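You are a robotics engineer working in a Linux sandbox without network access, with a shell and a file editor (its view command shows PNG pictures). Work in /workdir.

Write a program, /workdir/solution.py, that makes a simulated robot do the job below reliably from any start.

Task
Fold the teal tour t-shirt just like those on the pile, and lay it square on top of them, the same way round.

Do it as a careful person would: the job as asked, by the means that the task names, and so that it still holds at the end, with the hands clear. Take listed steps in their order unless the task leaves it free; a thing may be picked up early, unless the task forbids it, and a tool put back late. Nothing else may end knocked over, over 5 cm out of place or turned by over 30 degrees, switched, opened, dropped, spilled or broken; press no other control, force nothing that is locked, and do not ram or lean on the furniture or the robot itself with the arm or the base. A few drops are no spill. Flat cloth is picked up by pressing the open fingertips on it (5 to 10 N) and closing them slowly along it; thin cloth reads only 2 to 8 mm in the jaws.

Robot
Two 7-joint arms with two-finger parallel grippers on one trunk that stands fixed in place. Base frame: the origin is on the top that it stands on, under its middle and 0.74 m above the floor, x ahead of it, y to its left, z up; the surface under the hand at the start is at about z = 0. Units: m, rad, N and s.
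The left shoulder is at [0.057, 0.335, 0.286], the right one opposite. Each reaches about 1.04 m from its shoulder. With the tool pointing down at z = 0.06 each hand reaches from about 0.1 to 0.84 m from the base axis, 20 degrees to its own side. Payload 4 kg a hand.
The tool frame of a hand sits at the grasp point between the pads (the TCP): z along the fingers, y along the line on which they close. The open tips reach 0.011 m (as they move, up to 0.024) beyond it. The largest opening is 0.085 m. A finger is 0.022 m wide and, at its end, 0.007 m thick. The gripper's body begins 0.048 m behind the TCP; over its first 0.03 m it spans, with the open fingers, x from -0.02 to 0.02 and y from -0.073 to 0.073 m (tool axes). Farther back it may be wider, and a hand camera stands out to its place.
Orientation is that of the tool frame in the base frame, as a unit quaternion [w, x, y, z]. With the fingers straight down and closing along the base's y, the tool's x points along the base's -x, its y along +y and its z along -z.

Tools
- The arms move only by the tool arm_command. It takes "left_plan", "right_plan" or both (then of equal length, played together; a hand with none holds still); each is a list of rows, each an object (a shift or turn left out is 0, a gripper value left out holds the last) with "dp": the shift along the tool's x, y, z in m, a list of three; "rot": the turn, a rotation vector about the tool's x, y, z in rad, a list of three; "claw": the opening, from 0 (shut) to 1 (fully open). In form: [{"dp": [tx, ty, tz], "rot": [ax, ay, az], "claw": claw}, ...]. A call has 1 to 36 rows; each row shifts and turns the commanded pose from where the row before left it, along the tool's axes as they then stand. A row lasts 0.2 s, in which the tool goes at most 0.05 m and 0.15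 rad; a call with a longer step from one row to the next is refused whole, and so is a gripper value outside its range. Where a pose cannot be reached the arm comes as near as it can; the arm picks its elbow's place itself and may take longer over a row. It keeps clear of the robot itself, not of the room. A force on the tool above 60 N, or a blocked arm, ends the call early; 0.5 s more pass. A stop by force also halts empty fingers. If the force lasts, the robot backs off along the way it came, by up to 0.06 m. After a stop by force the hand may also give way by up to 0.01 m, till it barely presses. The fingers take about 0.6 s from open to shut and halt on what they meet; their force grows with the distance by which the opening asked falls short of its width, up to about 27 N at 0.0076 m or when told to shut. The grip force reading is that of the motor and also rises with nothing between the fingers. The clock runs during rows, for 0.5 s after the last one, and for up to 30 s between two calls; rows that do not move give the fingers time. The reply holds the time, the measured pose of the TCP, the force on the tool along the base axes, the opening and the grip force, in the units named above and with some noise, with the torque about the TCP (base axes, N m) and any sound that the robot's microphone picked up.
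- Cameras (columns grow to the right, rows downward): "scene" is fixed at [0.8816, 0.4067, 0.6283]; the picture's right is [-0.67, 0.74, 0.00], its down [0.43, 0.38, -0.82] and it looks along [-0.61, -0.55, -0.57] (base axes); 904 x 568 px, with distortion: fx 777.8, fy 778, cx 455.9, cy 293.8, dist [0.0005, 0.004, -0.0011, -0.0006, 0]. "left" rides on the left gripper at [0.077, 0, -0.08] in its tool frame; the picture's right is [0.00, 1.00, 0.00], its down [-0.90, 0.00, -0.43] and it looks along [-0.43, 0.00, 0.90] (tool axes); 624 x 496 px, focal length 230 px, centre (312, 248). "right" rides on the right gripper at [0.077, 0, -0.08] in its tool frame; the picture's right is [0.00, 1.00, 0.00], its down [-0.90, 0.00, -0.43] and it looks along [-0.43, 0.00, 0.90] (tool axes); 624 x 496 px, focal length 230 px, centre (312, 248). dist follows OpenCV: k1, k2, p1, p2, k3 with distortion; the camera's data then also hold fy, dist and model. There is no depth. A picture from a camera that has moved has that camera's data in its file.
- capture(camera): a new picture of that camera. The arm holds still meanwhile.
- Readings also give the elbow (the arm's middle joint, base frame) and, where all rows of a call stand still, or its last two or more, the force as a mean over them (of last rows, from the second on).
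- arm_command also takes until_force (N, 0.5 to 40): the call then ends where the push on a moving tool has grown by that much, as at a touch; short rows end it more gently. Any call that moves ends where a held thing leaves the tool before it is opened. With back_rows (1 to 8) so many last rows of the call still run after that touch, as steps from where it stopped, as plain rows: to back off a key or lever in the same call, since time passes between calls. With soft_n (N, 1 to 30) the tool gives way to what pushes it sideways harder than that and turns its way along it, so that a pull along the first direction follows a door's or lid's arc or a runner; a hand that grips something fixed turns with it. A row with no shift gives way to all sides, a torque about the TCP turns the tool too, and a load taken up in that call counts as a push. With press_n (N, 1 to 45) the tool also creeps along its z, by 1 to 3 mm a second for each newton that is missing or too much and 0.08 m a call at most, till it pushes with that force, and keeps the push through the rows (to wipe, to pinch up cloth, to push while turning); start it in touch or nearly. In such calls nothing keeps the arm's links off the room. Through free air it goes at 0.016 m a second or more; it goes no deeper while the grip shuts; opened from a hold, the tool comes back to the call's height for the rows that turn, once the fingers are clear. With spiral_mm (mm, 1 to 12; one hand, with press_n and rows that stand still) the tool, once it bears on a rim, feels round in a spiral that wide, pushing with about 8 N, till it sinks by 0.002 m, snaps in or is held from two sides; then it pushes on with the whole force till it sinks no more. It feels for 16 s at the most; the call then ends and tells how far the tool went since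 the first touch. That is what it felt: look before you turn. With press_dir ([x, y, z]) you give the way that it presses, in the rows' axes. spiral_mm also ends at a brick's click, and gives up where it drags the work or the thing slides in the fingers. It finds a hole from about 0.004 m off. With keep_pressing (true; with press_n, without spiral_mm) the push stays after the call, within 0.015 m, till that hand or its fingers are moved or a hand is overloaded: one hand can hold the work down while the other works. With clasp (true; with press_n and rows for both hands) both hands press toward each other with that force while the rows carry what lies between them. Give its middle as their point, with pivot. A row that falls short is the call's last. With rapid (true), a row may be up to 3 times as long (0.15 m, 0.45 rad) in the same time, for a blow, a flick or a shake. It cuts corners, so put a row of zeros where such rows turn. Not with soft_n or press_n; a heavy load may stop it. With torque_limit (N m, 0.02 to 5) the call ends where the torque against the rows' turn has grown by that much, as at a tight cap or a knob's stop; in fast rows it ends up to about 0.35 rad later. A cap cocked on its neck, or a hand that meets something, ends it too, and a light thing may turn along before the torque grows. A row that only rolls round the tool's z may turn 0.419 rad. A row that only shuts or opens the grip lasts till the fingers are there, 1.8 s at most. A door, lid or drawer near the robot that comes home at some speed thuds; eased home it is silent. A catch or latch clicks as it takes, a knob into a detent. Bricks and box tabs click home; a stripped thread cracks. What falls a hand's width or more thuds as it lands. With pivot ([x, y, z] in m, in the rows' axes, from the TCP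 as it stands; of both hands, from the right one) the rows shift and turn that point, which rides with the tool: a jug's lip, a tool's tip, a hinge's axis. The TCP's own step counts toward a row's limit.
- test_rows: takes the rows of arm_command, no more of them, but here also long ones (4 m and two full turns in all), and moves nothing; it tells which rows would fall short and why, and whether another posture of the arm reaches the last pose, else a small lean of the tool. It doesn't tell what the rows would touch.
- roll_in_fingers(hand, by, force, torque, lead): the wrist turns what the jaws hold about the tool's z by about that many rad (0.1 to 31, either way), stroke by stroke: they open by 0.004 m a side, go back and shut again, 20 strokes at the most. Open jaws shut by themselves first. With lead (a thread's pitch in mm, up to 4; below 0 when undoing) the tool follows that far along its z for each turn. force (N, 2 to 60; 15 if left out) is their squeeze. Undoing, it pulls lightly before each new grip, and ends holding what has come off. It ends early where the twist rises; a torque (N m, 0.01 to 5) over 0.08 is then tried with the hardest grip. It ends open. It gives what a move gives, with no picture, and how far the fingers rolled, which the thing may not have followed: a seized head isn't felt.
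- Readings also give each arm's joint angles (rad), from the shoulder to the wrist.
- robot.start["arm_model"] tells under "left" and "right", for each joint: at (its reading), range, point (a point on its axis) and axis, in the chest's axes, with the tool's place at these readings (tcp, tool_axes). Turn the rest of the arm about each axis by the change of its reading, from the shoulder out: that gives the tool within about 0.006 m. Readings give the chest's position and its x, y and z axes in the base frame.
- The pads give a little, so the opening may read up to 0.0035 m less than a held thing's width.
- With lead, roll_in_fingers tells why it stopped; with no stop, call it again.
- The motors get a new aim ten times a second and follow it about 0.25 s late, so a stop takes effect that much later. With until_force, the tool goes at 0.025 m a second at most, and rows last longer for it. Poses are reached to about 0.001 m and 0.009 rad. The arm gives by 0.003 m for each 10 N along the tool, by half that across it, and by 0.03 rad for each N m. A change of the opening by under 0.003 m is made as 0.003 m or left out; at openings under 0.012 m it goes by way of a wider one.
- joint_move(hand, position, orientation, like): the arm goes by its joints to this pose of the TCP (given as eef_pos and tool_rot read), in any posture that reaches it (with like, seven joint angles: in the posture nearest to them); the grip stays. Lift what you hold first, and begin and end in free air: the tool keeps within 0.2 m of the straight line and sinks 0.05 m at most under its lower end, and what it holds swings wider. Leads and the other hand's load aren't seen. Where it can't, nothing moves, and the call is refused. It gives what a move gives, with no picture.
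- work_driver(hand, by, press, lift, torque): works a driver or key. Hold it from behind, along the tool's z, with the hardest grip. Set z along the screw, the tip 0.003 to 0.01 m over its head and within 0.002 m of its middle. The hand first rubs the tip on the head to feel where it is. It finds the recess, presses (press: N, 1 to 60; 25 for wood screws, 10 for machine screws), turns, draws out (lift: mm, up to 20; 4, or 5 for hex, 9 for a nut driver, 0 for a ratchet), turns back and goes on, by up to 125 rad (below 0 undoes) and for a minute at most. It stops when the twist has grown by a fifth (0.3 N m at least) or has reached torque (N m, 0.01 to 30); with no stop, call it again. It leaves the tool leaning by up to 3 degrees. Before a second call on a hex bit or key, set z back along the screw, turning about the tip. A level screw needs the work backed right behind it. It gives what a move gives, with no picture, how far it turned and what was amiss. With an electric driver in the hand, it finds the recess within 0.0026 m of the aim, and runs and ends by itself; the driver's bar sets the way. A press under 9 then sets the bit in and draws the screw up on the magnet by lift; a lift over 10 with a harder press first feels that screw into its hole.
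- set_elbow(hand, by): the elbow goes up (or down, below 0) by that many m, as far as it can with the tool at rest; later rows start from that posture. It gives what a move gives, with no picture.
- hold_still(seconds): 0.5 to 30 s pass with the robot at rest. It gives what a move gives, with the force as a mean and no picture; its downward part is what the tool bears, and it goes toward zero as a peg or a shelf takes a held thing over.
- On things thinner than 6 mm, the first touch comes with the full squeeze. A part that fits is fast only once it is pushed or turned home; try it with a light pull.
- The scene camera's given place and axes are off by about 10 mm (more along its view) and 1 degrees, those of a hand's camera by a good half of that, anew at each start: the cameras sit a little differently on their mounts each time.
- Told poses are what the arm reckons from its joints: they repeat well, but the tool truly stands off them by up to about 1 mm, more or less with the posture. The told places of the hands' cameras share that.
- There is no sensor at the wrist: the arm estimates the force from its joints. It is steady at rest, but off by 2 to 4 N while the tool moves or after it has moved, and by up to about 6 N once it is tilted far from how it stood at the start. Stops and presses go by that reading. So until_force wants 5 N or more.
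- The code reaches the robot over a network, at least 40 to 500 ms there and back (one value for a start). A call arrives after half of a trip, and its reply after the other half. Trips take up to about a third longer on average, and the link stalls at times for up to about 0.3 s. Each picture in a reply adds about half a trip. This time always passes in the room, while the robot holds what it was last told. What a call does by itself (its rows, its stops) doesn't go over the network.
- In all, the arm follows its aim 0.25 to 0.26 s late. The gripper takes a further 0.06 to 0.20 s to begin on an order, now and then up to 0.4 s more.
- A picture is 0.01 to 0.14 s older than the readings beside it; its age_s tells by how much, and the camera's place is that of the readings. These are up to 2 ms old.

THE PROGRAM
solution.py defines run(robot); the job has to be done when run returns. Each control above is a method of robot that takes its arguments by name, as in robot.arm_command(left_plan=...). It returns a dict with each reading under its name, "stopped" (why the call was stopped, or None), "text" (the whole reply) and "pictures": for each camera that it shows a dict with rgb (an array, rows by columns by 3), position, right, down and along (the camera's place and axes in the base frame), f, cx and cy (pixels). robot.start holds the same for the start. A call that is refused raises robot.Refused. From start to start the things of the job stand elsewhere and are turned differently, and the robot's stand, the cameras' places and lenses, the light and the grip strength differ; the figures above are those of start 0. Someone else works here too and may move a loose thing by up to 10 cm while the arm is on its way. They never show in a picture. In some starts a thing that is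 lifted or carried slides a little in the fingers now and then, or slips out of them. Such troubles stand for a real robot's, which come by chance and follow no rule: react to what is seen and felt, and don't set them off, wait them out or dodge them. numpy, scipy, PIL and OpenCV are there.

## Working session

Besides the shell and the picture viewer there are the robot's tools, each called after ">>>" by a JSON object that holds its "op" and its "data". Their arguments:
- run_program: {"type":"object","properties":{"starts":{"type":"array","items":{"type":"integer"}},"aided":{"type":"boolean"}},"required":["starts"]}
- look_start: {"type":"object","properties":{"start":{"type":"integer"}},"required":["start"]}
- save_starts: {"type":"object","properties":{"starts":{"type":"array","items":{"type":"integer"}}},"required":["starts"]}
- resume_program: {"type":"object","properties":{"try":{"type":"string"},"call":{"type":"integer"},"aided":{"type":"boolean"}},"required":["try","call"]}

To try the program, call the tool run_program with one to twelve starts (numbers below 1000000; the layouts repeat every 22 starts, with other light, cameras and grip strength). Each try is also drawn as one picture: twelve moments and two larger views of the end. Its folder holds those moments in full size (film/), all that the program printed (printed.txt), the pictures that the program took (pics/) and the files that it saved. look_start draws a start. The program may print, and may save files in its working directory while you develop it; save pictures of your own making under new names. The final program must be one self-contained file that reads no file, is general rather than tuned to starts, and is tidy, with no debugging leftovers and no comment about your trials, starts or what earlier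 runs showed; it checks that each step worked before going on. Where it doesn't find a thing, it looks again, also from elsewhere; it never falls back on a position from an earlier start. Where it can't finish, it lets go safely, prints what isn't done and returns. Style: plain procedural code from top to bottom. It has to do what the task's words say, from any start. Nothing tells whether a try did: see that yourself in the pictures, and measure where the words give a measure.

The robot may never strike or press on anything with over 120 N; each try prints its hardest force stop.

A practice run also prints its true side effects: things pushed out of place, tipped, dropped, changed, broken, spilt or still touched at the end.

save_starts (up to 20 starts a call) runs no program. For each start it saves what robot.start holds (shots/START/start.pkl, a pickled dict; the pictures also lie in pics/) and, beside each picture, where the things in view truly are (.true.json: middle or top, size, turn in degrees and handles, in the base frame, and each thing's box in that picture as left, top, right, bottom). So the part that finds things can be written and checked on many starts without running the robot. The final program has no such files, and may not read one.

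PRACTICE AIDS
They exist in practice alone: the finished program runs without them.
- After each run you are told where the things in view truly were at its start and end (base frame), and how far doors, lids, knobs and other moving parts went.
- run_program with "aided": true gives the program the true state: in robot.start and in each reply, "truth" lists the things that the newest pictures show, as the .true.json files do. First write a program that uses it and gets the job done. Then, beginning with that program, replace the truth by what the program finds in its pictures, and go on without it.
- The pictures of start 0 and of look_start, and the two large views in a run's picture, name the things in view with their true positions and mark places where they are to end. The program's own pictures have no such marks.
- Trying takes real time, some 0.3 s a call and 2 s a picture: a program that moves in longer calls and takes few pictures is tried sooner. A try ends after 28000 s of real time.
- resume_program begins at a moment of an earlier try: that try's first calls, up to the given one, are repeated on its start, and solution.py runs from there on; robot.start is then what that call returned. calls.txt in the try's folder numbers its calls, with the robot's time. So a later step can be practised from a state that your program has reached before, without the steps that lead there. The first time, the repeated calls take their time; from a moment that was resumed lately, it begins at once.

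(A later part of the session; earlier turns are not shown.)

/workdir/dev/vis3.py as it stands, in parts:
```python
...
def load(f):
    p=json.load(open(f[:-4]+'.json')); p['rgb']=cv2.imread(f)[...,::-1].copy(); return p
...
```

```bash
cd /workdir; python3 dev/zoom.py 'runs/020_*' 'stacked' 3 0.0014; cat dev/zoom.py; grep -v '     Q' runs/020_start128/log.txt | cut -c1-260 | head -90
```

```text
9
# usage: zoom.py glob name-regex  : aligned high-res views of halved / stacked shirts -> pics/z0.png
import sys,glob,pickle,re,os
exec(''.join(open('/workdir/src/%s.py'%n).read() for n in('a_base','b_move','c_see','d_plan','e_steps')))
cols=int(sys.argv[3]) if len(sys.argv)>3 else 4; res=float(sys.argv[4]) if len(sys.argv)>4 else 0.0015
tiles=[]
for d in sorted(glob.glob(sys.argv[1]),key=lambda d:int(d.split('start')[-1])):
    for f in sorted(glob.glob(d+'/look*.pkl')):
        if not re.search(sys.argv[2],os.path.basename(f)): continue
        L=pickle.load(open(f,'rb')); S.clear(); S.update(L['S']); S['inside']=on_table(GRID); views=[v for v in L['data'] if v]
        on=('stack' in f or 'tidy' in f or 'check' in f) and 'look' in f
        if on: F,z,w=S['pile'],S['top']+0.015,0.38; views=views[:1]
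        else:
            sh=find_shirt(views,0.012); F=sh and print_frame(sh); z,w=0.012,0.38
            if not F: continue
            views=[min(views,key=lambda v:norm(np.array(v[1]['position'][:2])-place(F,0,0.2)))]
        v,u=np.meshgrid(np.arange(-0.07,0.45,res),np.arange(-w,w,res),indexing='ij')
        im=from_above(views[0],z,place(F,u[...,None],v[...,None])); im=np.uint8(np.clip(im*1.35,0,255))[...,::-1].copy()
        px=lambda a,b:(int((a+w)/res),int((b+0.07)/res))
        for P in folded_outline(F,S['width'],S['length']): cv2.circle(im,px(*within(F,P)),1,(255,255,255),-1)
        if L['T']:
            for i,P in enumerate(L['T']['own_corners']+[L['T']['neck']]): cv2.circle(im,px(*within(F,np.array(P[:2]))),3,[(0,0,255),(0,0,255),(255,0,255),(255,0,255),(0,255,255)][i],-1)
        cv2.putText(im,d.split('start')[-1]+' '+os.path.basename(f)[4:-4]+(' z%.3f'%L['T']['top_z'] if L['T'] else ''),(3,14),0,0.5,(0,0,0),2); tiles.append(im)
W=max(t.shape[1] for t in tiles); tiles=[np.pad(t,((0,0),(0,W-t.shape[1]),(0,0))) for t in tiles]; tiles+=[tiles[0]*0]*(-len(tiles)%cols)
cv2.imwrite('/workdir/pics/z0.png',np.vstack([np.hstack(tiles[i:i+cols]) for i in range(0,len(tiles),cols)])); print(len(tiles))
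   PILE [0.722, -0.285, 0.049] 149.0
== survey
1 travel<survey r w3 t 4.0  | l [0.476, 0.263, 0.3] F[0, 0, 0] g0.0851 | r [0.45, -0.27, 0.38] F[-2, -2, -1] g0.0851
2 travel<survey l w6 t 9.0  | l [0.45, 0.17, 0.38] F[0, 0, -3] g0.0851 | r [0.45, -0.27, 0.38] F[-2, -2, -1] g0.0851
5 travel<survey r w15 t 18.4  | l [0.45, 0.17, 0.38] F[0, 0, -3] g0.0851 | r [0.5, -0.22, 0.3] F[-1, 1, 2] g0.0851
6 travel<survey l w21 t 26.4  | l [0.5, 0.12, 0.3] F[0, 0, -2] g0.0851 | r [0.5, -0.22, 0.3] F[-1, 1, 2] g0.0851
9 travel<survey l w27 t 31.7  | l [0.379, 0.4, 0.501] F[-1, -1, -4] g0.0851 | r [0.5, -0.22, 0.3] F[0, 1, 2] g0.0851
10 travel<survey r w31 t 36.0  | l [0.379, 0.4, 0.5] F[0, -1, -4] g0.0851 | r [0.38, -0.5, 0.5] F[0, 1, 1] g0.0851
13 travel<survey l w36 t 40.0  | l [0.42, 0.15, 0.52] F[0, 0, -1] g0.0851 | r [0.38, -0.5, 0.5] F[0, 1, 1] g0.0851
14 travel<survey r w38 t 42.8  | l [0.42, 0.15, 0.519] F[0, 0, -1] g0.0851 | r [0.42, -0.25, 0.52] F[0, -2, 0] g0.0851
17 travel<survey r w42 t 45.9  | l [0.42, 0.15, 0.52] F[0, -1, -1] g0.0851 | r [0.3, -0.29, 0.6] F[-1, -1, 0] g0.0851
18 travel<survey l w43 t 47.8  | l [0.3, 0.19, 0.6] F[0, -2, -2] g0.0851 | r [0.3, -0.29, 0.6] F[-1, 0, 0] g0.0851
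21 travel<over_pile l w53 t 56.4  | l [0.25, 0.66, 0.45] F[0, 0, -2] g0.0851 | r [0.3, -0.29, 0.6] F[0, 0, 0] g0.0851
22 travel<view_from r w56 t 59.3  | l [0.25, 0.66, 0.45] F[0, 0, -2] g0.0851 | r [0.616, -0.296, 0.449] F[1, 0, 0] g0.0851
  PILEFIT [0.721, -0.285] 149.5 [0.274, 0.357, 0.055] margins [0.07, 0.069, 0.068, 0.034, 0.017, 0.048, 0.032, 0.045]
  SAVE 1 survey {'own_corners': [[0.377, -0.112, 0.002], [0.491, -0.033, 0.001], [0.498, -0.161, 0.003], [0.399, -0.04, 0.001]], 'neck': [0.608, 0.048, 0.009], 'top_z': 0.141, 'corners': [[0.604, 0.053, 0.002], [0.422, 0.042, 0.007], [0.376, -0.116, 0.012], [0
== pick_up
24 travel<look r w63 t 64.4  | l [0.25, 0.66, 0.45] F[0, 0, -2] g0.0851 | r [0.42, -0.246, 0.5] F[1, -1, -1] g0.0851
25 travel<look l w67 t 69.2  | l [0.421, 0.153, 0.5] F[1, 1, -2] g0.0851 | r [0.421, -0.246, 0.5] F[1, -1, -1] g0.0851
  SAVE 2 pick_up {'own_corners': [[0.377, -0.112, 0.002], [0.491, -0.033, 0.001], [0.498, -0.161, 0.003], [0.399, -0.04, 0.001]], 'neck': [0.608, 0.048, 0.009], 'top_z': 0.141, 'corners': [[0.604, 0.053, 0.002], [0.422, 0.042, 0.007], [0.376, -0.116, 0.012], [
28 travel<pick_up r w74 t 74.8  | l [0.421, 0.153, 0.5] F[1, 1, -2] g0.0851 | r [0.25, -0.66, 0.449] F[0, 0, -1] g0.0851
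29 travel<pinch l w77 t 78.3  | l [0.598, 0.016, 0.142] F[0, 1, -2] g0.0851 | r [0.25, -0.66, 0.45] F[-1, 0, 0] g0.0851
30 pinch<take /2 w79 t 79.6  | l [0.598, 0.016, 0.068] F[-1, 0, -1] g0.0451 | r [0.25, -0.66, 0.45] F[-1, 1, -1] g0.0851
31 pinch<take /16 w126 t 83.7  | l [0.601, 0.015, 0.01] F[0, 1, 11] g0.0091 | r [0.25, -0.66, 0.45] F[-1, 1, -1] g0.0851
   ERR [0.009, 0.0]
== hang
32 hang<spread /21 w226 t 88.9  | l [0.434, -0.398, 0.788] F[-5, -3, -2] g0.0077 | r [0.25, -0.66, 0.45] F[-1, 1, -1] g0.0851
   ERR [0.013, 0.0]
33 hang<spread /17 w282 t 93.5  | l [0.373, 0.305, 0.341] F[0, -1, -2] g0.0077 | r [0.25, -0.66, 0.45] F[-1, 1, 0] g0.0851
34 travel<view_from r w344 t 98.8  | l [0.373, 0.305, 0.342] F[0, -1, -2] g0.0077 | r [0.324, -0.15, 0.36] F[1, -4, 0] g0.0851
  SAVE 3 hang {'own_corners': [[0.333, 0.079, 0.006], [0.359, 0.079, 0.003], [0.329, 0.308, 0.09], [0.34, 0.344, 0.04]], 'neck': [0.382, 0.283, 0.255], 'top_z': 0.372, 'corners': [[0.4, 0.377, 0.134], [0.321, 0.387, 0.109], [0.274, 0.055, 0.007], [0.369, 0.059
36 travel<pinch r w389 t 102.6  | l [0.373, 0.305, 0.342] F[0, -1, -2] g0.0077 | r [0.287, 0.073, 0.143] F[-2, 0, 0] g0.0851
37 pinch<take /2 w401 t 103.8  | l [0.373, 0.305, 0.342] F[0, -1, -2] g0.0077 | r [0.288, 0.072, 0.068] F[0, 0, 1] g0.0451
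38 pinch<take /16 w451 t 107.9  | l [0.373, 0.305, 0.342] F[0, -1, -2] g0.0077 | r [0.289, 0.074, 0.004] F[-2, -3, 7] g0.0084
== hang
39 hang<spread /6 w503 t 110.9  | l [0.249, 0.659, 0.449] F[0, 0, 0] g0.0851 | r [0.289, 0.074, 0.004] F[-2, -2, 6] g0.0084
40 hang<spread /19 w569 t 114.7 stopped in row 12 (right hand): the held thing left the tool; the commanded pose is now the measured one | l [0.25, 0.659, 0.449] F[0, 0, 0] g0.0851 | r [0.347, 0.18, 0.732] F[2, -2, 0] g0.0000
  MISHAP hang stopped in row 12 (right hand): the held thing left the tool; the commanded pose is now the measured one
41 open_hands<spread /3 w581 t 116.1  | l [0.249, 0.659, 0.449] F[0, 0, 0] g0.0851 | r [0.347, 0.18, 0.736] F[0, -1, 1] g0.0851
== pick_up
42 travel<look r w584 t 119.2  | l [0.249, 0.659, 0.449] F[0, 0, 0] g0.0851 | r [0.314, -0.134, 0.5] F[0, 0, -2] g0.0851
43 travel<look l w587 t 122.9  | l [0.314, 0.266, 0.5] F[1, 0, -3] g0.0851 | r [0.314, -0.134, 0.5] F[-1, 0, -1] g0.0851
  SAVE 4 pick_up {'own_corners': [[0.334, -0.058, 0.005], [0.411, 0.002, 0.013], [0.318, 0.061, 0.001], [0.327, 0.272, 0.001]], 'neck': [0.436, 0.272, 0.014], 'top_z': 0.105, 'corners': [[0.451, 0.32, 0.016], [0.319, 0.351, 0.009], [0.324, -0.049, 0.005], [0.3
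46 travel<pick_up r w596 t 129.6  | l [0.315, 0.266, 0.5] F[1, 0, -3] g0.0851 | r [0.25, -0.66, 0.45] F[0, -1, 0] g0.0851
47 travel<pinch l w600 t 133.2  | l [0.341, -0.038, 0.142] F[0, 1, -2] g0.0851 | r [0.25, -0.66, 0.45] F[0, -1, 0] g0.0851
48 pinch<take /2 w601 t 134.4  | l [0.342, -0.038, 0.068] F[-1, 2, -1] g0.0451 | r [0.25, -0.66, 0.45] F[0, -1, 0] g0.0851
49 pinch<take /16 w629 t 138.5  | l [0.343, -0.038, 0.002] F[-1, 1, 4] g0.0038 | r [0.25, -0.66, 0.45] F[0, -1, 0] g0.0851
== hang
50 hang<spread /21 w701 t 144.3  | l [0.429, -0.393, 0.798] F[-6, -3, -2] g0.0035 | r [0.25, -0.66, 0.45] F[0, -1, 0] g0.0851
51 hang<spread /17 w756 t 149.4  | l [0.375, 0.302, 0.337] F[-1, 1, -1] g0.0035 | r [0.25, -0.66, 0.45] F[0, -1, 0] g0.0851
52 travel<view_from r w809 t 154.6  | l [0.375, 0.302, 0.337] F[-1, 1, -1] g0.0035 | r [0.323, -0.15, 0.36] F[1, 0, 2] g0.0851
  SAVE 5 hang {'own_corners': [[0.394, 0.299, 0.346], [0.424, 0.056, 0.046], [0.449, -0.188, 0.001], [0.429, 0.002, 0.001]], 'neck': [0.407, -0.186, 0.035], 'top_z': 0.36, 'corners': [[0.402, 0.305, 0.345], [0.346, 0.308, 0.334], [0.346, -0.237, 0.01], [0.452,
54 travel<pinch r w866 t 160.5  | l [0.375, 0.302, 0.337] F[-1, 1, -1] g0.0035 | r [0.403, -0.226, 0.143] F[-1, -2, 2] g0.0851
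55 pinch<take /2 w880 t 161.8  | l [0.375, 0.302, 0.337] F[-1, 1, -1] g0.0035 | r [0.404, -0.226, 0.068] F[-2, -2, 0] g0.0451
56 pinch<take /16 w926 t 165.8  | l [0.375, 0.302, 0.337] F[-1, 1, -1] g0.0035 | r [0.407, -0.224, 0.004] F[1, -1, 10] g0.0088
== hang
57 hang<spread /7 w959 t 168.3  | l [0.247, 0.66, 0.451] F[-1, 1, -1] g0.0847 | r [0.407, -0.224, 0.004] F[1, -1, 10] g0.0084
58 hang<spread /21 w1032 t 173.5 stopped in row 19 (right hand): the held thing left the tool; the commanded pose is now the measured one | l [0.249, 0.659, 0.451] F[-1, 0, -1] g0.0847 | r [0.432, 0.265, 0.795] F[0, -2, 0] g0.0000
  MISHAP hang stopped in row 19 (right hand): the held thing left the tool; the commanded pose is now the measured one
59 open_hands<spread /3 w1065 t 174.9  | l [0.249, 0.659, 0.451] F[-1, 0, -1] g0.0847 | r [0.432, 0.265, 0.798] F[0, -1, 0] g0.0847
== pick_up
60 travel<look r w1087 t 178.2  | l [0.249, 0.659, 0.451] F[-1, 0, -1] g0.0847 | r [0.314, -0.134, 0.5] F[1, -1, 0] g0.0847
61 travel<look l w1089 t 182.9  | l [0.314, 0.266, 0.5] F[0, 0, -2] g0.0847 | r [0.314, -0.134, 0.5] F[0, -1, 1] g0.0847
  SAVE 6 pick_up {'own_corners': [[0.849, 0.597, -0.733], [0.626, 0.51, -0.734], [0.4, 0.376, -0.711], [0.638, 0.213, -0.734]], 'neck': [0.492, 0.28, -0.733], 'top_z': -0.649, 'corners': [[0.86, 0.573, -0.733], [0.839, 0.604, -0.732], [0.396, 0.371, -0.722], [
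64 travel<look r w1095 t 188.1  | l [0.314, 0.266, 0.5] F[0, 0, -2] g0.0847 | r [0.52, -0.491, 0.5] F[0, 1, 1] g0.0847
65 travel<look l w1097 t 191.4  | l [0.52, -0.091, 0.5] F[0, 0, -2] g0.0847 | r [0.52, -0.491, 0.5] F[0, 0, 0] g0.0847
  SAVE 7 pick_up {'own_corners': [[0.849, 0.597, -0.733], [0.626, 0.51, -0.734], [0.4, 0.376, -0.711], [0.638, 0.213, -0.734]], 'neck': [0.492, 0.28, -0.733], 'top_z': -0.649, 'corners': [[0.86, 0.573, -0.733], [0.839, 0.604, -0.732], [0.396, 0.371, -0.722], [
68 travel<pick_up l w1103 t 198.2  | l [0.25, 0.66, 0.45] F[1, 0, -1] g0.0847 | r [0.52, -0.491, 0.5] F[0, 0, 0] g0.0847
69 travel<pinch r w1107 t 202.2  | l [0.25, 0.66, 0.449] F[1, 0, -1] g0.0847 | r [0.712, -0.221, 0.203] F[-1, -1, 1] g0.0847
70 pinch<pick_up /2 w1108 t 203.5  | l [0.25, 0.66, 0.449] F[1, 0, -1] g0.0847 | r [0.712, -0.22, 0.13] F[-1, -1, 1] g0.0448
71 pinch<pick_up /16 w1111 t 207.5  | l [0.25, 0.66, 0.449] F[1, 0, -1] g0.0847 | r [0.711, -0.221, 0.061] F[-1, -2, 1] g0.0000
72 pinch<pick_up /2 w1112 t 208.8  | l [0.25, 0.66, 0.449] F[1, 0, -1] g0.0847 | r [0.711, -0.221, 0.064] F[-2, 0, 0] g0.0522
73 pinch<pick_up /12 w1116 t 212.1  | l [0.25, 0.66, 0.449] F[1, 0, -1] g0.0847 | r [0.713, -0.221, 0.06] F[0, 0, 0] g0.0000
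74 pinch<pick_up /2 w1118 t 213.4  | l [0.25, 0.66, 0.449] F[1, 0, -1] g0.0847 | r [0.713, -0.221, 0.062] F[-1, 0, 0] g0.0592
75 pinch<pick_up /12 w1122 t 216.6  | l [0.25, 0.66, 0.449] F[1, 0, -1] g0.0847 | r [0.712, -0.22, 0.058] F[-1, 0, 0] g0.0000
76 pinch<pick_up /2 w1124 t 218.4  | l [0.25, 0.66, 0.449] F[1, 0, -1] g0.0847 | r [0.712, -0.22, 0.06] F[-1, 0, 1] g0.0665
  MISHAP pinch the fingers caught too little cloth
77 open_hands<spread /3 w1125 t 219.9  | l [0.25, 0.66, 0.449] F[1, 0, -1] g0.0847 | r [0.713, -0.22, 0.063] F[0, 0, -1] g0.0851
== pick_up
78 travel<look /1 w1127 t 221.1  | l [0.25, 0.66, 0.449] F[1, 0, -1] g0.0847 | r [0.712, -0.22, 0.186] F[1, -1, -1] g0.0851
79 travel<look r w1129 t 225.1  | l [0.25, 0.66, 0.449] F[1, 0, -1] g0.0847 | r [0.52, -0.491, 0.5] F[0, 0, 0] g0.0851
80 travel<look l w1133 t 230.6  | l [0.52, -0.091, 0.5] F[-1, -1, -1] g0.0847 | r [0.52, -0.491, 0.5] F[1, 0, 0] g0.0851
  SAVE 8 pick_up {'own_corners': [[0.849, 0.597, -0.733], [0.626, 0.51, -0.734], [0.4, 0.376, -0.711], [0.638, 0.213, -0.734]], 'neck': [0.492, 0.28, -0.733], 'top_z': -0.649, 'corners': [[0.86, 0.573, -0.733], [0.839, 0.604, -0.732], [0.396, 0.371, -0.722], [
83 travel<look l w1136 t 233.0  | l [0.52, -0.091, 0.5] F[-1, -1, -1] g0.0847 | r [0.52, -0.491, 0.5] F[1, 0, 0] g0.0851
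84 travel<look r w1137 t 234.1  | l [0.52, -0.091, 0.5] F[-1, -1, -1] g0.0847 | r [0.52, -0.491, 0.5] F[1, 0, 0] g0.0851
  SAVE 9 pick_up {'own_corners': [[0.849, 0.597, -0.733], [0.626, 0.51, -0.734], [0.4, 0.376, -0.711], [0.638, 0.213, -0.734]], 'neck': [0.492, 0.28, -0.733], 'top_z': -0.649, 'corners': [[0.86, 0.573, -0.733], [0.839, 0.604, -0.732], [0.396, 0.371, -0.722], [
87 travel<pick_up l w1143 t 240.9  | l [0.25, 0.66, 0.45] F[1, 0, -2] g0.0847 | r [0.52, -0.491, 0.5] F[0, 0, 0] g0.0851
88 travel<pinch r w1145 t 244.3  | l [0.25, 0.66, 0.45] F[1, 0, -2] g0.0847 | r [0.7, -0.399, 0.203] F[0, -1, 2] g0.0851
89 pinch<pick_up /2 w1147 t 245.6  | l [0.25, 0.66, 0.45] F[1, 0, -2] g0.0847 | r [0.7, -0.399, 0.129] F[-2, -1, 1] g0.0451
90 pinch<pick_up /16 w1150 t 249.7  | l [0.25, 0.66, 0.45] F[0, 0, -2] g0.0847 | r [0.701, -0.399, 0.062] F[-1, -2, 0] g0.0000
```

View /workdir/pics/z0.png

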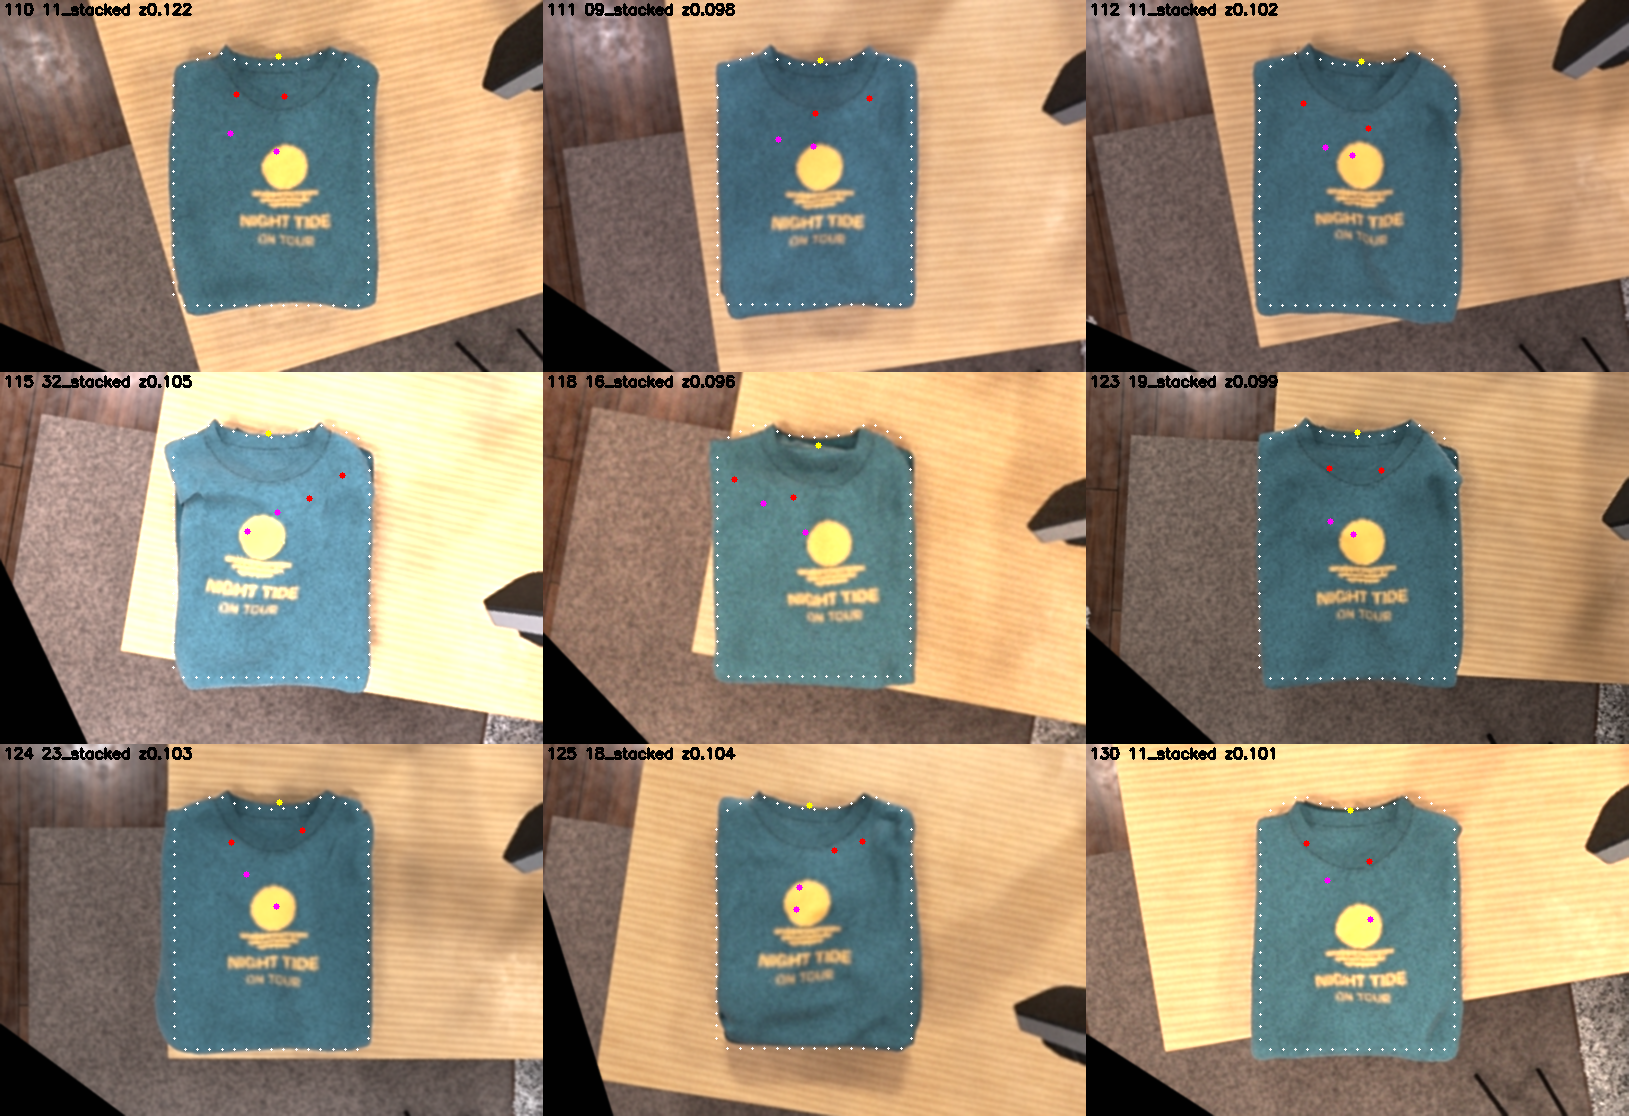

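```bash
cd /workdir; cat dev/v2.py; python3 dev/v2.py 'runs/020_*/look*stacked.pkl'; cat dev/plan_t.py; cat dev/plan_h.py; ls runs/020_start128
```

```text
import sys,glob,pickle,re,os
exec(''.join(open('/workdir/src/%s.py'%n).read() for n in('a_base','b_move','c_see','d_plan','e_steps')))
rows=[]
for f in sorted(glob.glob(sys.argv[1])):
    L=pickle.load(open(f,'rb')); rows.append(np.hstack([v[1]['rgb'][...,::-1] for v in L['data']]))
cv2.imwrite('pics/v0.png',cv2.resize(np.vstack(rows),None,fx=0.75,fy=0.75,interpolation=cv2.INTER_AREA))
import pickle,time,sys
exec(open('src/a_base.py').read()+open('src/d_plan.py').read())
W=pickle.load(open('dev/world.pkl','rb')); r=0.005
px=lambda P:np.int32(np.stack([(0.72-np.array(P)[...,1])/r,(1.0-np.array(P)[...,0])/r],-1))
def world(w):
    a=np.radians(w['pile']['yaw']-90); d=heading(a); S.update(table=(w['N'],w['d']),pile=(np.array(w['pile']['centre'][:2])-0.178*d,d),width=0.274,length=0.357)
def base(i):
    gx,gy=np.meshgrid(1.0-np.arange(240)*r,0.72-np.arange(310)*r,indexing='ij'); P=np.stack([gx,gy],-1); im=np.zeros((240,310,3),np.uint8); im[on_table(P)>0]=(90,150,190); im[off_pile(P)<0]=(90,80,30); im[off_robot(P)<0]=255
    cv2.putText(im,'%d'%i,(3,16),0,0.6,(0,255,255),1); return im
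if __name__=='__main__':
  T=[];T2=[]
  for i,w in W.items():
    world(w); t=time.time(); im=base(i); im2=base(i); out=[]
    S['halve']={}
    for s,col in((1,(0,160,0)),(-1,(255,0,255))):
        f,m=S['halve'][s]=halve_site(s); cv2.polylines(im,[px([place(f,u,v) for u,v in((0,0.02),(0.077,0),(0.23,0.08),(0.23,0.35),(-0.23,0.35),(-0.23,0.08),(-0.077,0))])],True,col,1); out.append('half %+d %.3f %d'%(s,m,np.degrees(angle(f[1]))))
    for h,cols in(('left',((0,0,255),(0,255,255))),('right',((255,0,0),(255,255,0)))):
        f,m=hang_site(h); cv2.arrowedLine(im,tuple(map(int,px(place(f,0,-0.24)))),tuple(map(int,px(place(f,0,0.44)))),cols[0],1,tipLength=0.05); cv2.circle(im,tuple(map(int,px(f[0]))),4,cols[0],1); out.append('hang %s %.3f'%(h[0],m))
        for u,col in zip((1,-1),cols):
            f,m=spread_site(h,u); Q=[place(f,u*(x-0.365),y) for x,y in((0,0),(0.03,0.13),(0.09,0.25),(0.15,0.29),(0.2,0.35),(0.32,0.39),(0.5,0.42),(0.52,0.27),(0.47,0.22),(0.73,0))]
            if m>-0.05: cv2.polylines(im2,[px(Q)],True,col,1)
            out.append('%s%+d %.3f'%(h[0],u,m))
    print(i,*out,'t %.1f'%(time.time()-t),sep=' | '); T.append(im); T2.append(im2)
  for t,n in((T,'s'),(T2,'s2')):
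    t+=[im*0]*3; cv2.imwrite('pics/%s.png'%n,np.vstack([np.hstack(t[i:i+5]) for i in range(0,25,5)]))
import sys
src=open('/workdir/dev/plan_t.py').read(); exec(src[:src.index("if __name__")])
ob=best_site
def best_site(fn):
    f,m=ob(fn); M=np.array(fn((f[0][None],f[1][None])))[:,0]; print('     ',' '.join('%d:%.3f'%(k,M[k]) for k in M.argsort()[:7])); return f,m
for i in map(int,sys.argv[1:]):
    world(W[i]); S['halve']={}
    for k in SIDES: f,m=S['halve'][k]=halve_site(k); print(i,k,'%.3f'%m,np.round(f[0],2),int(np.degrees(angle(f[1]))))
calls.txt
film
film.png
log.txt
look01_survey.pkl
look02_pick_up.pkl
look03_hang.pkl
look04_pick_up.pkl
look05_hang.pkl
look06_pick_up.pkl
look07_pick_up.pkl
look08_pick_up.pkl
look09_pick_up.pkl
look10_pick_up.pkl
look11_pick_up.pkl
look12_pick_up.pkl
look13_pick_up.pkl
look14_pick_up.pkl
look15_pick_up.pkl
look16_pick_up.pkl
look17_pick_up.pkl
look18_pick_up.pkl
look19_pick_up.pkl
look20_pick_up.pkl
look21_pick_up.pkl
look22_pick_up.pkl
look23_pick_up.pkl
look24_pick_up.pkl
look25_pick_up.pkl
look26_pick_up.pkl
look27_pick_up.pkl
look28_pick_up.pkl
look29_pick_up.pkl
look30_pick_up.pkl
look31_pick_up.pkl
pics
printed.txt
solution.py
top01_survey.png
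top02_pick_up.png
top03_hang.png
top04_pick_up.png
top05_hang.png
top06_pick_up.png
top07_pick_up.png
top08_pick_up.png
top09_pick_up.png
top10_pick_up.png
top11_pick_up.png
top12_pick_up.png
top13_pick_up.png
top14_pick_up.png
top15_pick_up.png
top16_pick_up.png
top17_pick_up.png
top18_pick_up.png
top19_pick_up.png
top20_pick_up.png
top21_pick_up.png
top22_pick_up.png
top23_pick_up.png
top24_pick_up.png
top25_pick_up.png
top26_pick_up.png
top27_pick_up.png
top28_pick_up.png
top29_pick_up.png
top30_pick_up.png
top31_pick_up.pngTraceback (most recent call last):
  File "/workdir/dev/v2.py", line 6, in <module>
    cv2.imwrite('pics/v0.png',cv2.resize(np.vstack(rows),None,fx=0.75,fy=0.75,interpolation=cv2.INTER_AREA))
                                         ~~~~~~~~~^^^^^^
    return _nx.concatenate(arrs, 0, dtype=dtype, casting=casting)
           ~~~~~~~~~~~~~~~^^^^^^^^^^^^^^^^^^^^^^^^^^^^^^^^^^^^^^^
ValueError: all the input array dimensions except for the concatenation axis must match exactly, but along dimension 1, the array at index 0 has size 1248 and the array at index 2 has size 624
```

View /workdir/pics/v0.png

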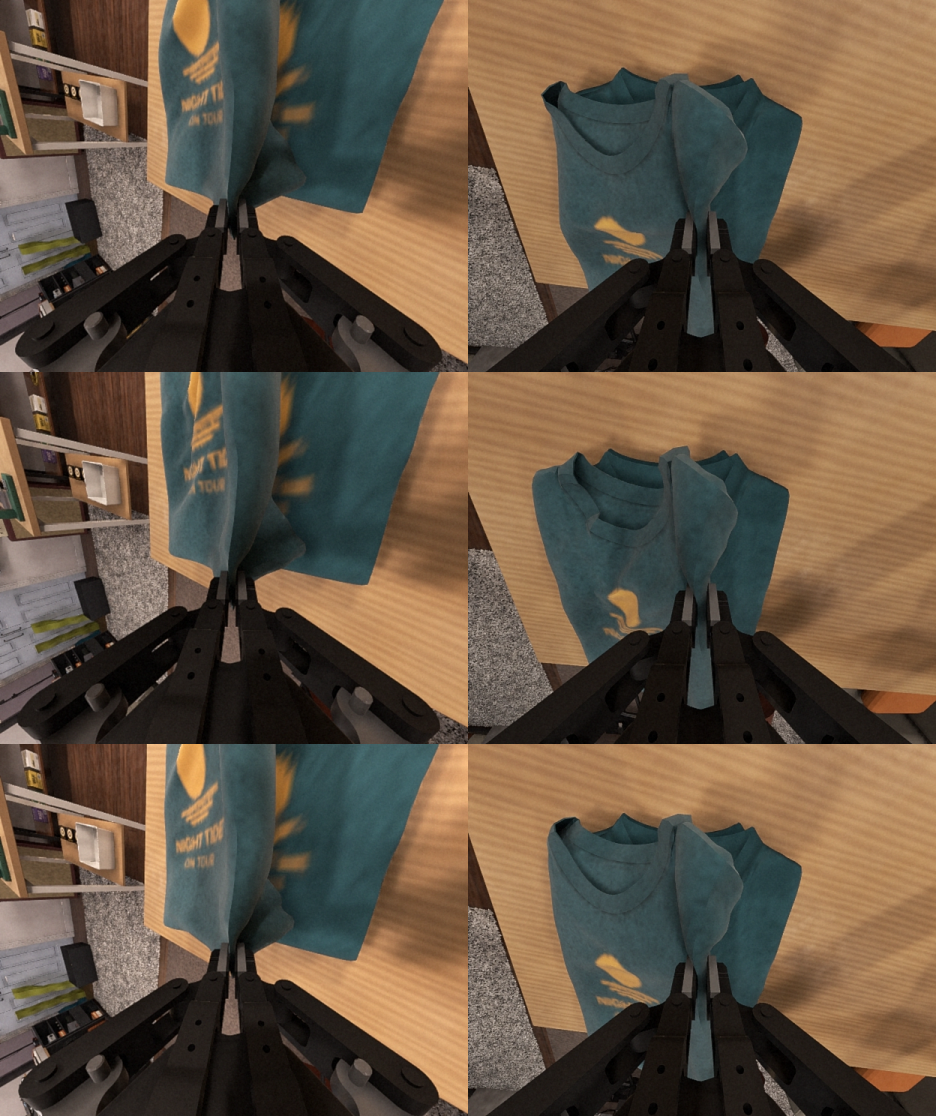

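```bash
cd /workdir; cat > dev/v3.py <<'E'
import sys,glob,pickle,numpy as np,cv2
T=[]
for f in sorted(glob.glob(sys.argv[1])):
    L=pickle.load(open(f,'rb'))
    if len(L['data'])>1:
        im=L['data'][1][1]['rgb'][20:300,100:524,::-1]; im=cv2.resize(im,None,fx=1.3,fy=1.3); cv2.putText(im,f.split('start')[1][:4],(3,16),0,0.6,(255,255,255),2); T.append(im)
T+=[T[0]*0]*(-len(T)%3)
cv2.imwrite('pics/v0.png',np.vstack([np.hstack(T[i:i+3]) for i in range(0,len(T),3)]))
E
python3 dev/v3.py 'runs/020_*/look*stacked.pkl'; python3 dev/plan_t.py
```

```text
0 | half +1 0.026 74 | half -1 0.037 136 | hang l 0.068 | l+1 0.064 | l-1 0.043 | hang r 0.069 | r+1 0.017 | r-1 0.045 | t 1.8
1 | half +1 0.028 59 | half -1 0.043 136 | hang l 0.070 | l+1 0.067 | l-1 0.042 | hang r 0.069 | r+1 0.017 | r-1 0.044 | t 1.8
2 | half +1 -0.030 32 | half -1 -0.036 130 | hang l 0.001 | l+1 -0.000 | l-1 -0.003 | hang r 0.023 | r+1 -0.033 | r-1 -0.002 | t 1.5
3 | half +1 0.020 82 | half -1 0.027 177 | hang l 0.059 | l+1 0.013 | l-1 0.009 | hang r 0.056 | r+1 0.054 | r-1 0.016 | t 1.6
4 | half +1 0.043 62 | half -1 0.053 143 | hang l 0.076 | l+1 0.085 | l-1 0.049 | hang r 0.075 | r+1 0.037 | r-1 0.062 | t 1.8
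5 | half +1 -0.015 -12 | half -1 -0.011 134 | hang l 0.002 | l+1 0.003 | l-1 0.024 | hang r 0.012 | r+1 -0.013 | r-1 0.000 | t 1.4
6 | half +1 0.046 77 | half -1 0.035 170 | hang l 0.078 | l+1 0.039 | l-1 0.035 | hang r 0.077 | r+1 0.083 | r-1 0.051 | t 1.7
7 | half +1 0.010 74 | half -1 0.022 132 | hang l 0.059 | l+1 0.055 | l-1 0.053 | hang r 0.061 | r+1 0.005 | r-1 0.042 | t 1.6
8 | half +1 -0.030 32 | half -1 -0.022 160 | hang l 0.021 | l+1 -0.001 | l-1 -0.009 | hang r 0.035 | r+1 -0.030 | r-1 -0.006 | t 1.4
9 | half +1 0.022 77 | half -1 0.027 177 | hang l 0.065 | l+1 0.014 | l-1 0.009 | hang r 0.062 | r+1 0.055 | r-1 0.016 | t 1.6
10 | half +1 0.011 40 | half -1 0.016 134 | hang l 0.059 | l+1 0.054 | l-1 0.025 | hang r 0.064 | r+1 0.016 | r-1 0.021 | t 1.7
11 | half +1 -0.034 -15 | half -1 -0.008 -173 | hang l 0.026 | l+1 0.015 | l-1 -0.002 | hang r 0.023 | r+1 0.003 | r-1 0.008 | t 1.6
12 | half +1 0.046 77 | half -1 0.035 170 | hang l 0.074 | l+1 0.038 | l-1 0.032 | hang r 0.072 | r+1 0.079 | r-1 0.044 | t 1.7
13 | half +1 -0.008 22 | half -1 0.008 160 | hang l 0.045 | l+1 0.024 | l-1 0.018 | hang r 0.050 | r+1 -0.021 | r-1 0.011 | t 1.5
14 | half +1 -0.044 0 | half -1 -0.050 -172 | hang l -0.014 | l+1 -0.026 | l-1 -0.016 | hang r 0.005 | r+1 -0.046 | r-1 -0.022 | t 1.3
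15 | half +1 -0.034 45 | half -1 -0.011 133 | hang l 0.002 | l+1 0.021 | l-1 0.042 | hang r 0.012 | r+1 -0.006 | r-1 -0.004 | t 1.3
16 | half +1 0.006 29 | half -1 0.017 135 | hang l 0.056 | l+1 0.047 | l-1 0.033 | hang r 0.060 | r+1 -0.005 | r-1 0.029 | t 1.7
17 | half +1 -0.011 50 | half -1 0.015 146 | hang l 0.035 | l+1 0.018 | l-1 0.047 | hang r 0.040 | r+1 -0.010 | r-1 0.028 | t 1.5
18 | half +1 0.033 44 | half -1 0.045 137 | hang l 0.070 | l+1 0.068 | l-1 0.035 | hang r 0.069 | r+1 0.017 | r-1 0.048 | t 1.7
19 | half +1 0.045 77 | half -1 0.035 170 | hang l 0.073 | l+1 0.040 | l-1 0.021 | hang r 0.071 | r+1 0.081 | r-1 0.039 | t 1.7
20 | half +1 -0.012 -7 | half -1 0.010 147 | hang l 0.035 | l+1 0.046 | l-1 0.072 | hang r 0.040 | r+1 0.003 | r-1 0.030 | t 1.5
21 | half +1 0.069 70 | half -1 0.056 145 | hang l 0.070 | l+1 0.088 | l-1 0.099 | hang r 0.076 | r+1 0.031 | r-1 0.067 | t 1.7
```

View /workdir/pics/v0.png

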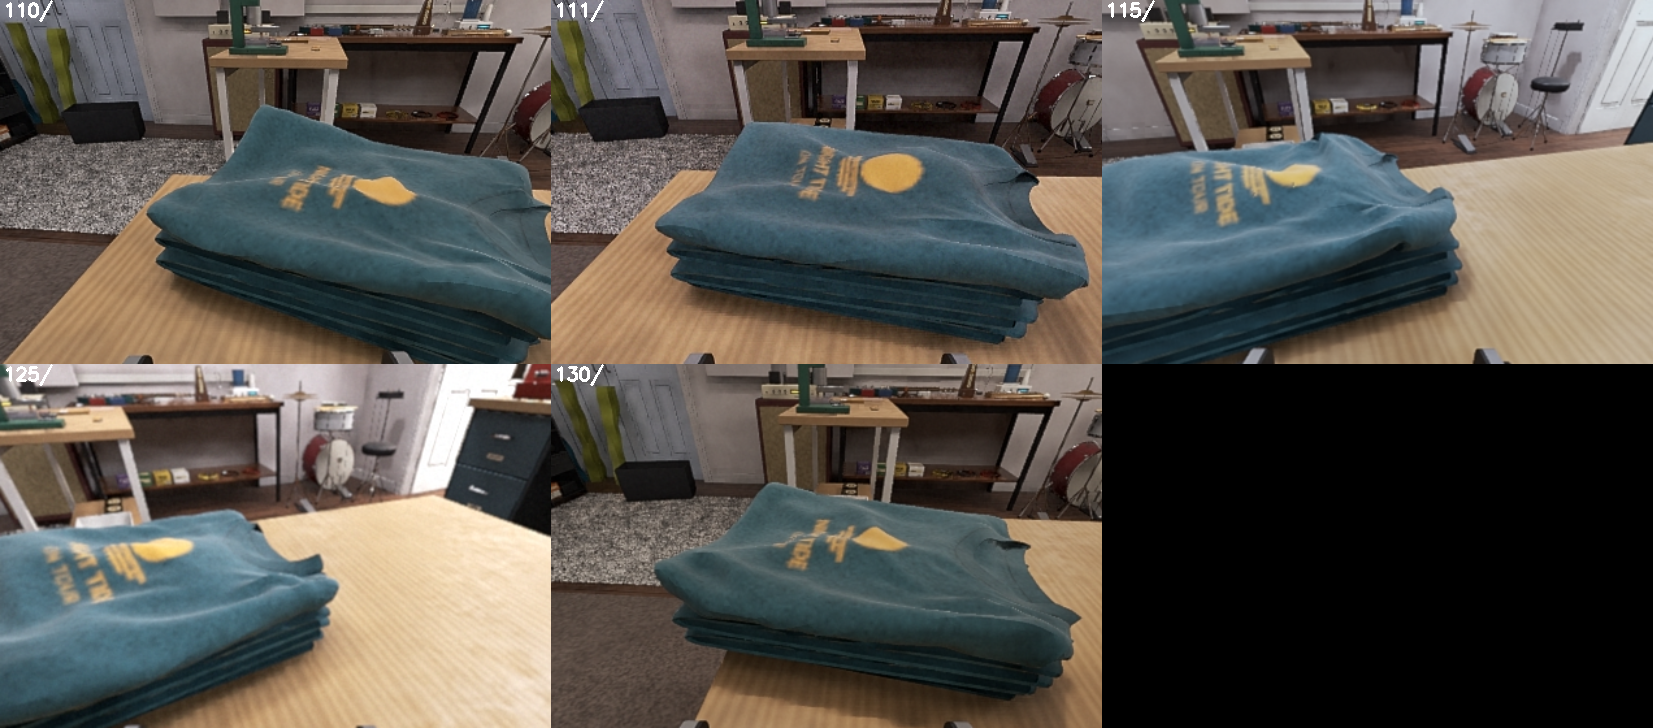

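View /workdir/pics/s.png

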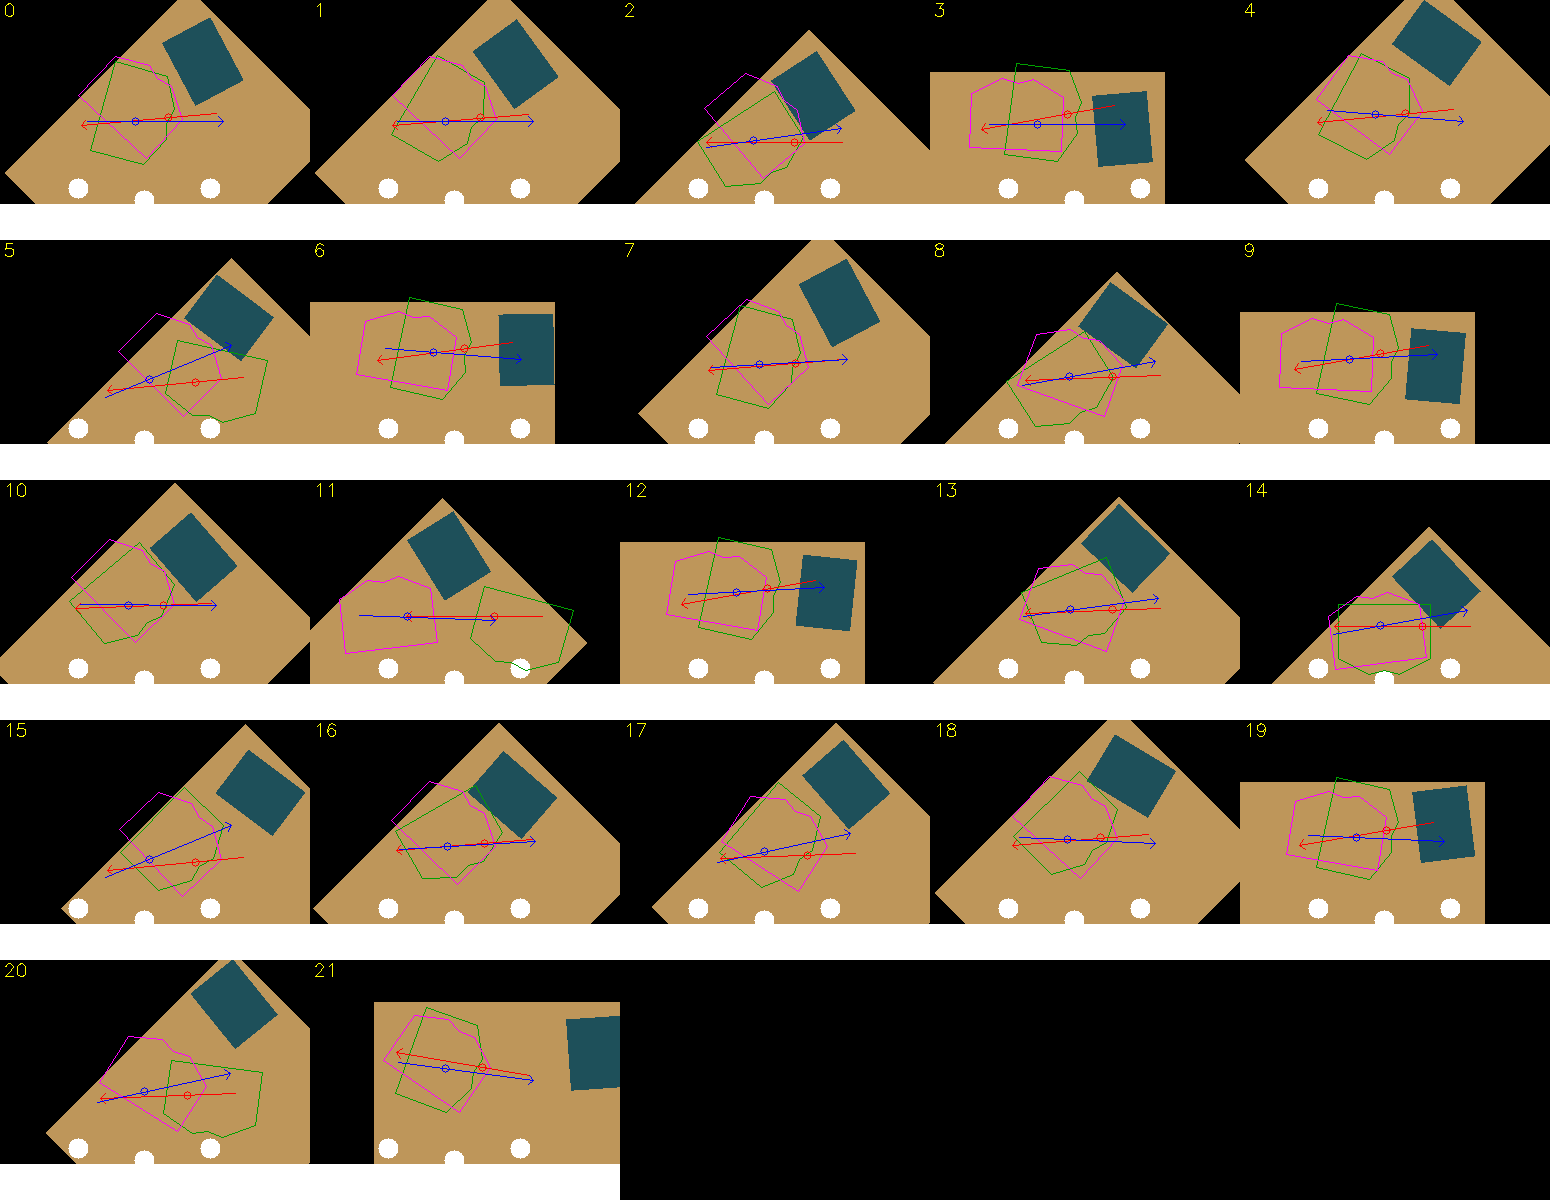

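```bash
cd /workdir; grep -H "left the tool" runs/01[4-9]_*/log.txt runs/020_*/log.txt | grep -v MISHAP | sed 's/; the commanded pose is now the measured one//; s/the held thing left the tool//' | cut -c1-220; grep -H "slipped" runs/01[4-9]_*/log.txt runs/020_*/log.txt | cut -c1-200; cat dev/tops.py; python3 dev/tops.py 'runs/020_start12[17]' lay_between 0.62 6 4 30,400,30,560
```

```text
runs/014_start109/log.txt:raise/18 wall 711 t 85.2 stopped in row 6 (left hand): ; the comman | l [0.43, 0.029, 0.397] F[1, 0, -1] g0.0000 | r [0.301, -0.601, 0.451] F[0, 0, -2] g0.0608
runs/014_start109/log.txt:DROPPED stopped in row 6 (left hand): 
runs/014_start131/log.txt:stretch/6 wall 1092 t 117.9 stopped in row 6 (right hand): ; the comma | l [0.415, 0.305, 0.501] F[1, 1, -1] g0.0030 | r [0.542, -0.496, 0.499] F[-1, 2, 2] g0.0000
runs/014_start131/log.txt:DROPPED stopped in row 6 (right hand): 
runs/014_start21/log.txt:raise/18 wall 1322 t 154.5 stopped in row 11 (right hand): ; the comm | l [0.299, 0.599, 0.449] F[1, -1, 0] g0.0600 | r [0.418, 0.095, 0.677] F[1, -1, 0] g0.0000
runs/014_start21/log.txt:DROPPED stopped in row 11 (right hand): 
runs/014_start21/log.txt:stretch/5 wall 2035 t 237.8 stopped in row 5 (left hand): ; the comman | l [0.427, 0.422, 0.501] F[1, 0, 0] g0.0000 | r [0.458, -0.397, 0.5] F[0, 1, 0] g0.0034
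runs/014_start21/log.txt:DROPPED stopped in row 5 (left hand): 
runs/014_start263/log.txt:stretch/3 wall 1241 t 151.7 stopped in row 3 (left hand): ; the comman | l [0.832, 0.298, 0.596] F[-2, -2, 1] g0.0000 | r [0.414, -0.183, 0.598] F[0, 0, 0] g0.0026
runs/014_start263/log.txt:DROPPED stopped in row 3 (left hand): 
runs/015_start57/log.txt:43 hang<spread /19 w627 t 119.6 stopped in row 13 (left hand):  | l [0.316, -0.244, 0.806] F[1, -1, 2] g0.0000 | r [0.3, -0.619, 0.45] F[1, 2, 0] g0.0853
runs/016_start285/log.txt:32 hang<spread /19 w168 t 84.4 stopped in row 7 (left hand):  | l [0.521, -0.334, 0.423] F[-1, 0, 1] g0.0000 | r [0.3, -0.62, 0.45] F[0, 0, -1] g0.0853
runs/016_start66/log.txt:40 hang<spread /19 w504 t 104.8 stopped in row 8 (right hand):  | l [0.298, 0.619, 0.451] F[1, -2, 0] g0.0851 | r [0.248, 0.009, 0.506] F[-2, 1, -2] g0.0000
runs/018_start88/log.txt:65 glide<lift_line /16 w1491 t 194.7 stopped in row 12 (left hand):  | l [0.648, -0.099, 0.58] F[1, 0, -1] g0.0000 | r [0.332, -0.318, 0.58] F[0, 1, 0] g0.0000
runs/018_start95/log.txt:40 hang<spread /19 w740 t 104.2 stopped in row 12 (right hand):  | l [0.249, 0.659, 0.451] F[0, -2, -2] g0.0853 | r [0.408, 0.191, 0.719] F[-4, 1, 2] g0.0000
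runs/019_start103/log.txt:50 slide_pile<withdraw /7 w341 t 388.2 stopped in row 3 (right hand):  | l [0.25, 0.66, 0.45] F[-1, 0, 0] g0.0851 | r [0.497, -0.463, 0.035] F[0, 0, 1] g0.0851
runs/019_start103/log.txt:<run_path>.Mishap: stopped in row 3 (right hand): 
runs/020_start124/log.txt:136 hang<spread /21 w2380 t 423.7 stopped in row 5 (right hand):  | l [0.25, 0.66, 0.449] F[-1, 0, -1] g0.0849 | r [0.206, -0.214, 0.396] F[-1, 1, 2] g0.0000
runs/020_start128/log.txt:40 hang<spread /19 w569 t 114.7 stopped in row 12 (right hand):  | l [0.25, 0.659, 0.449] F[0, 0, 0] g0.0851 | r [0.347, 0.18, 0.732] F[2, -2, 0] g0.0000
runs/020_start128/log.txt:58 hang<spread /21 w1032 t 173.5 stopped in row 19 (right hand):  | l [0.249, 0.659, 0.451] F[-1, 0, -1] g0.0847 | r [0.432, 0.265, 0.795] F[0, -2, 0] g0.0000
runs/020_start130/log.txt:154 slide_pile<withdraw /7 w2315 t 503.7 stopped in row 3 (right hand):  | l [0.25, 0.66, 0.45] F[0, -2, -1] g0.0852 | r [0.67, -0.306, 0.039] F[1, 0, -2] g0.0852
import sys,glob,cv2,numpy as np,os,re
# usage: tops.py 'runs/014_*' regex scale cols rows [crop y0,y1,x0,x1]
ds=sorted(glob.glob(sys.argv[1]),key=lambda d:int(d.split('start')[-1])); rx=sys.argv[2]; k=float(sys.argv[3]); cols=int(sys.argv[4]); rows=int(sys.argv[5]); c=list(map(int,sys.argv[6].split(','))) if len(sys.argv)>6 else [0,9999,0,9999]
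t=[]
for d in ds:
    for f in sorted(glob.glob(d+'/top*.png')):
        if not re.search(rx,os.path.basename(f)): continue
        im=cv2.resize(cv2.imread(f)[c[0]:c[1],c[2]:c[3]],None,fx=k,fy=k,interpolation=cv2.INTER_AREA if k<1 else cv2.INTER_CUBIC); cv2.putText(im,d.split('start')[-1]+' '+os.path.basename(f)[3:-4],(3,14),0,0.5,(0,255,255),1); t.append(im)
for g in range(0,len(t),cols*rows):
    q=t[g:g+cols*rows]; q+=[q[0]*0]*(-len(q)%cols)
    cv2.imwrite('pics/t%d.png'%(g//(cols*rows)),np.vstack([np.hstack(q[i:i+cols]) for i in range(0,len(q),cols)]))
print(len(t))
23
```

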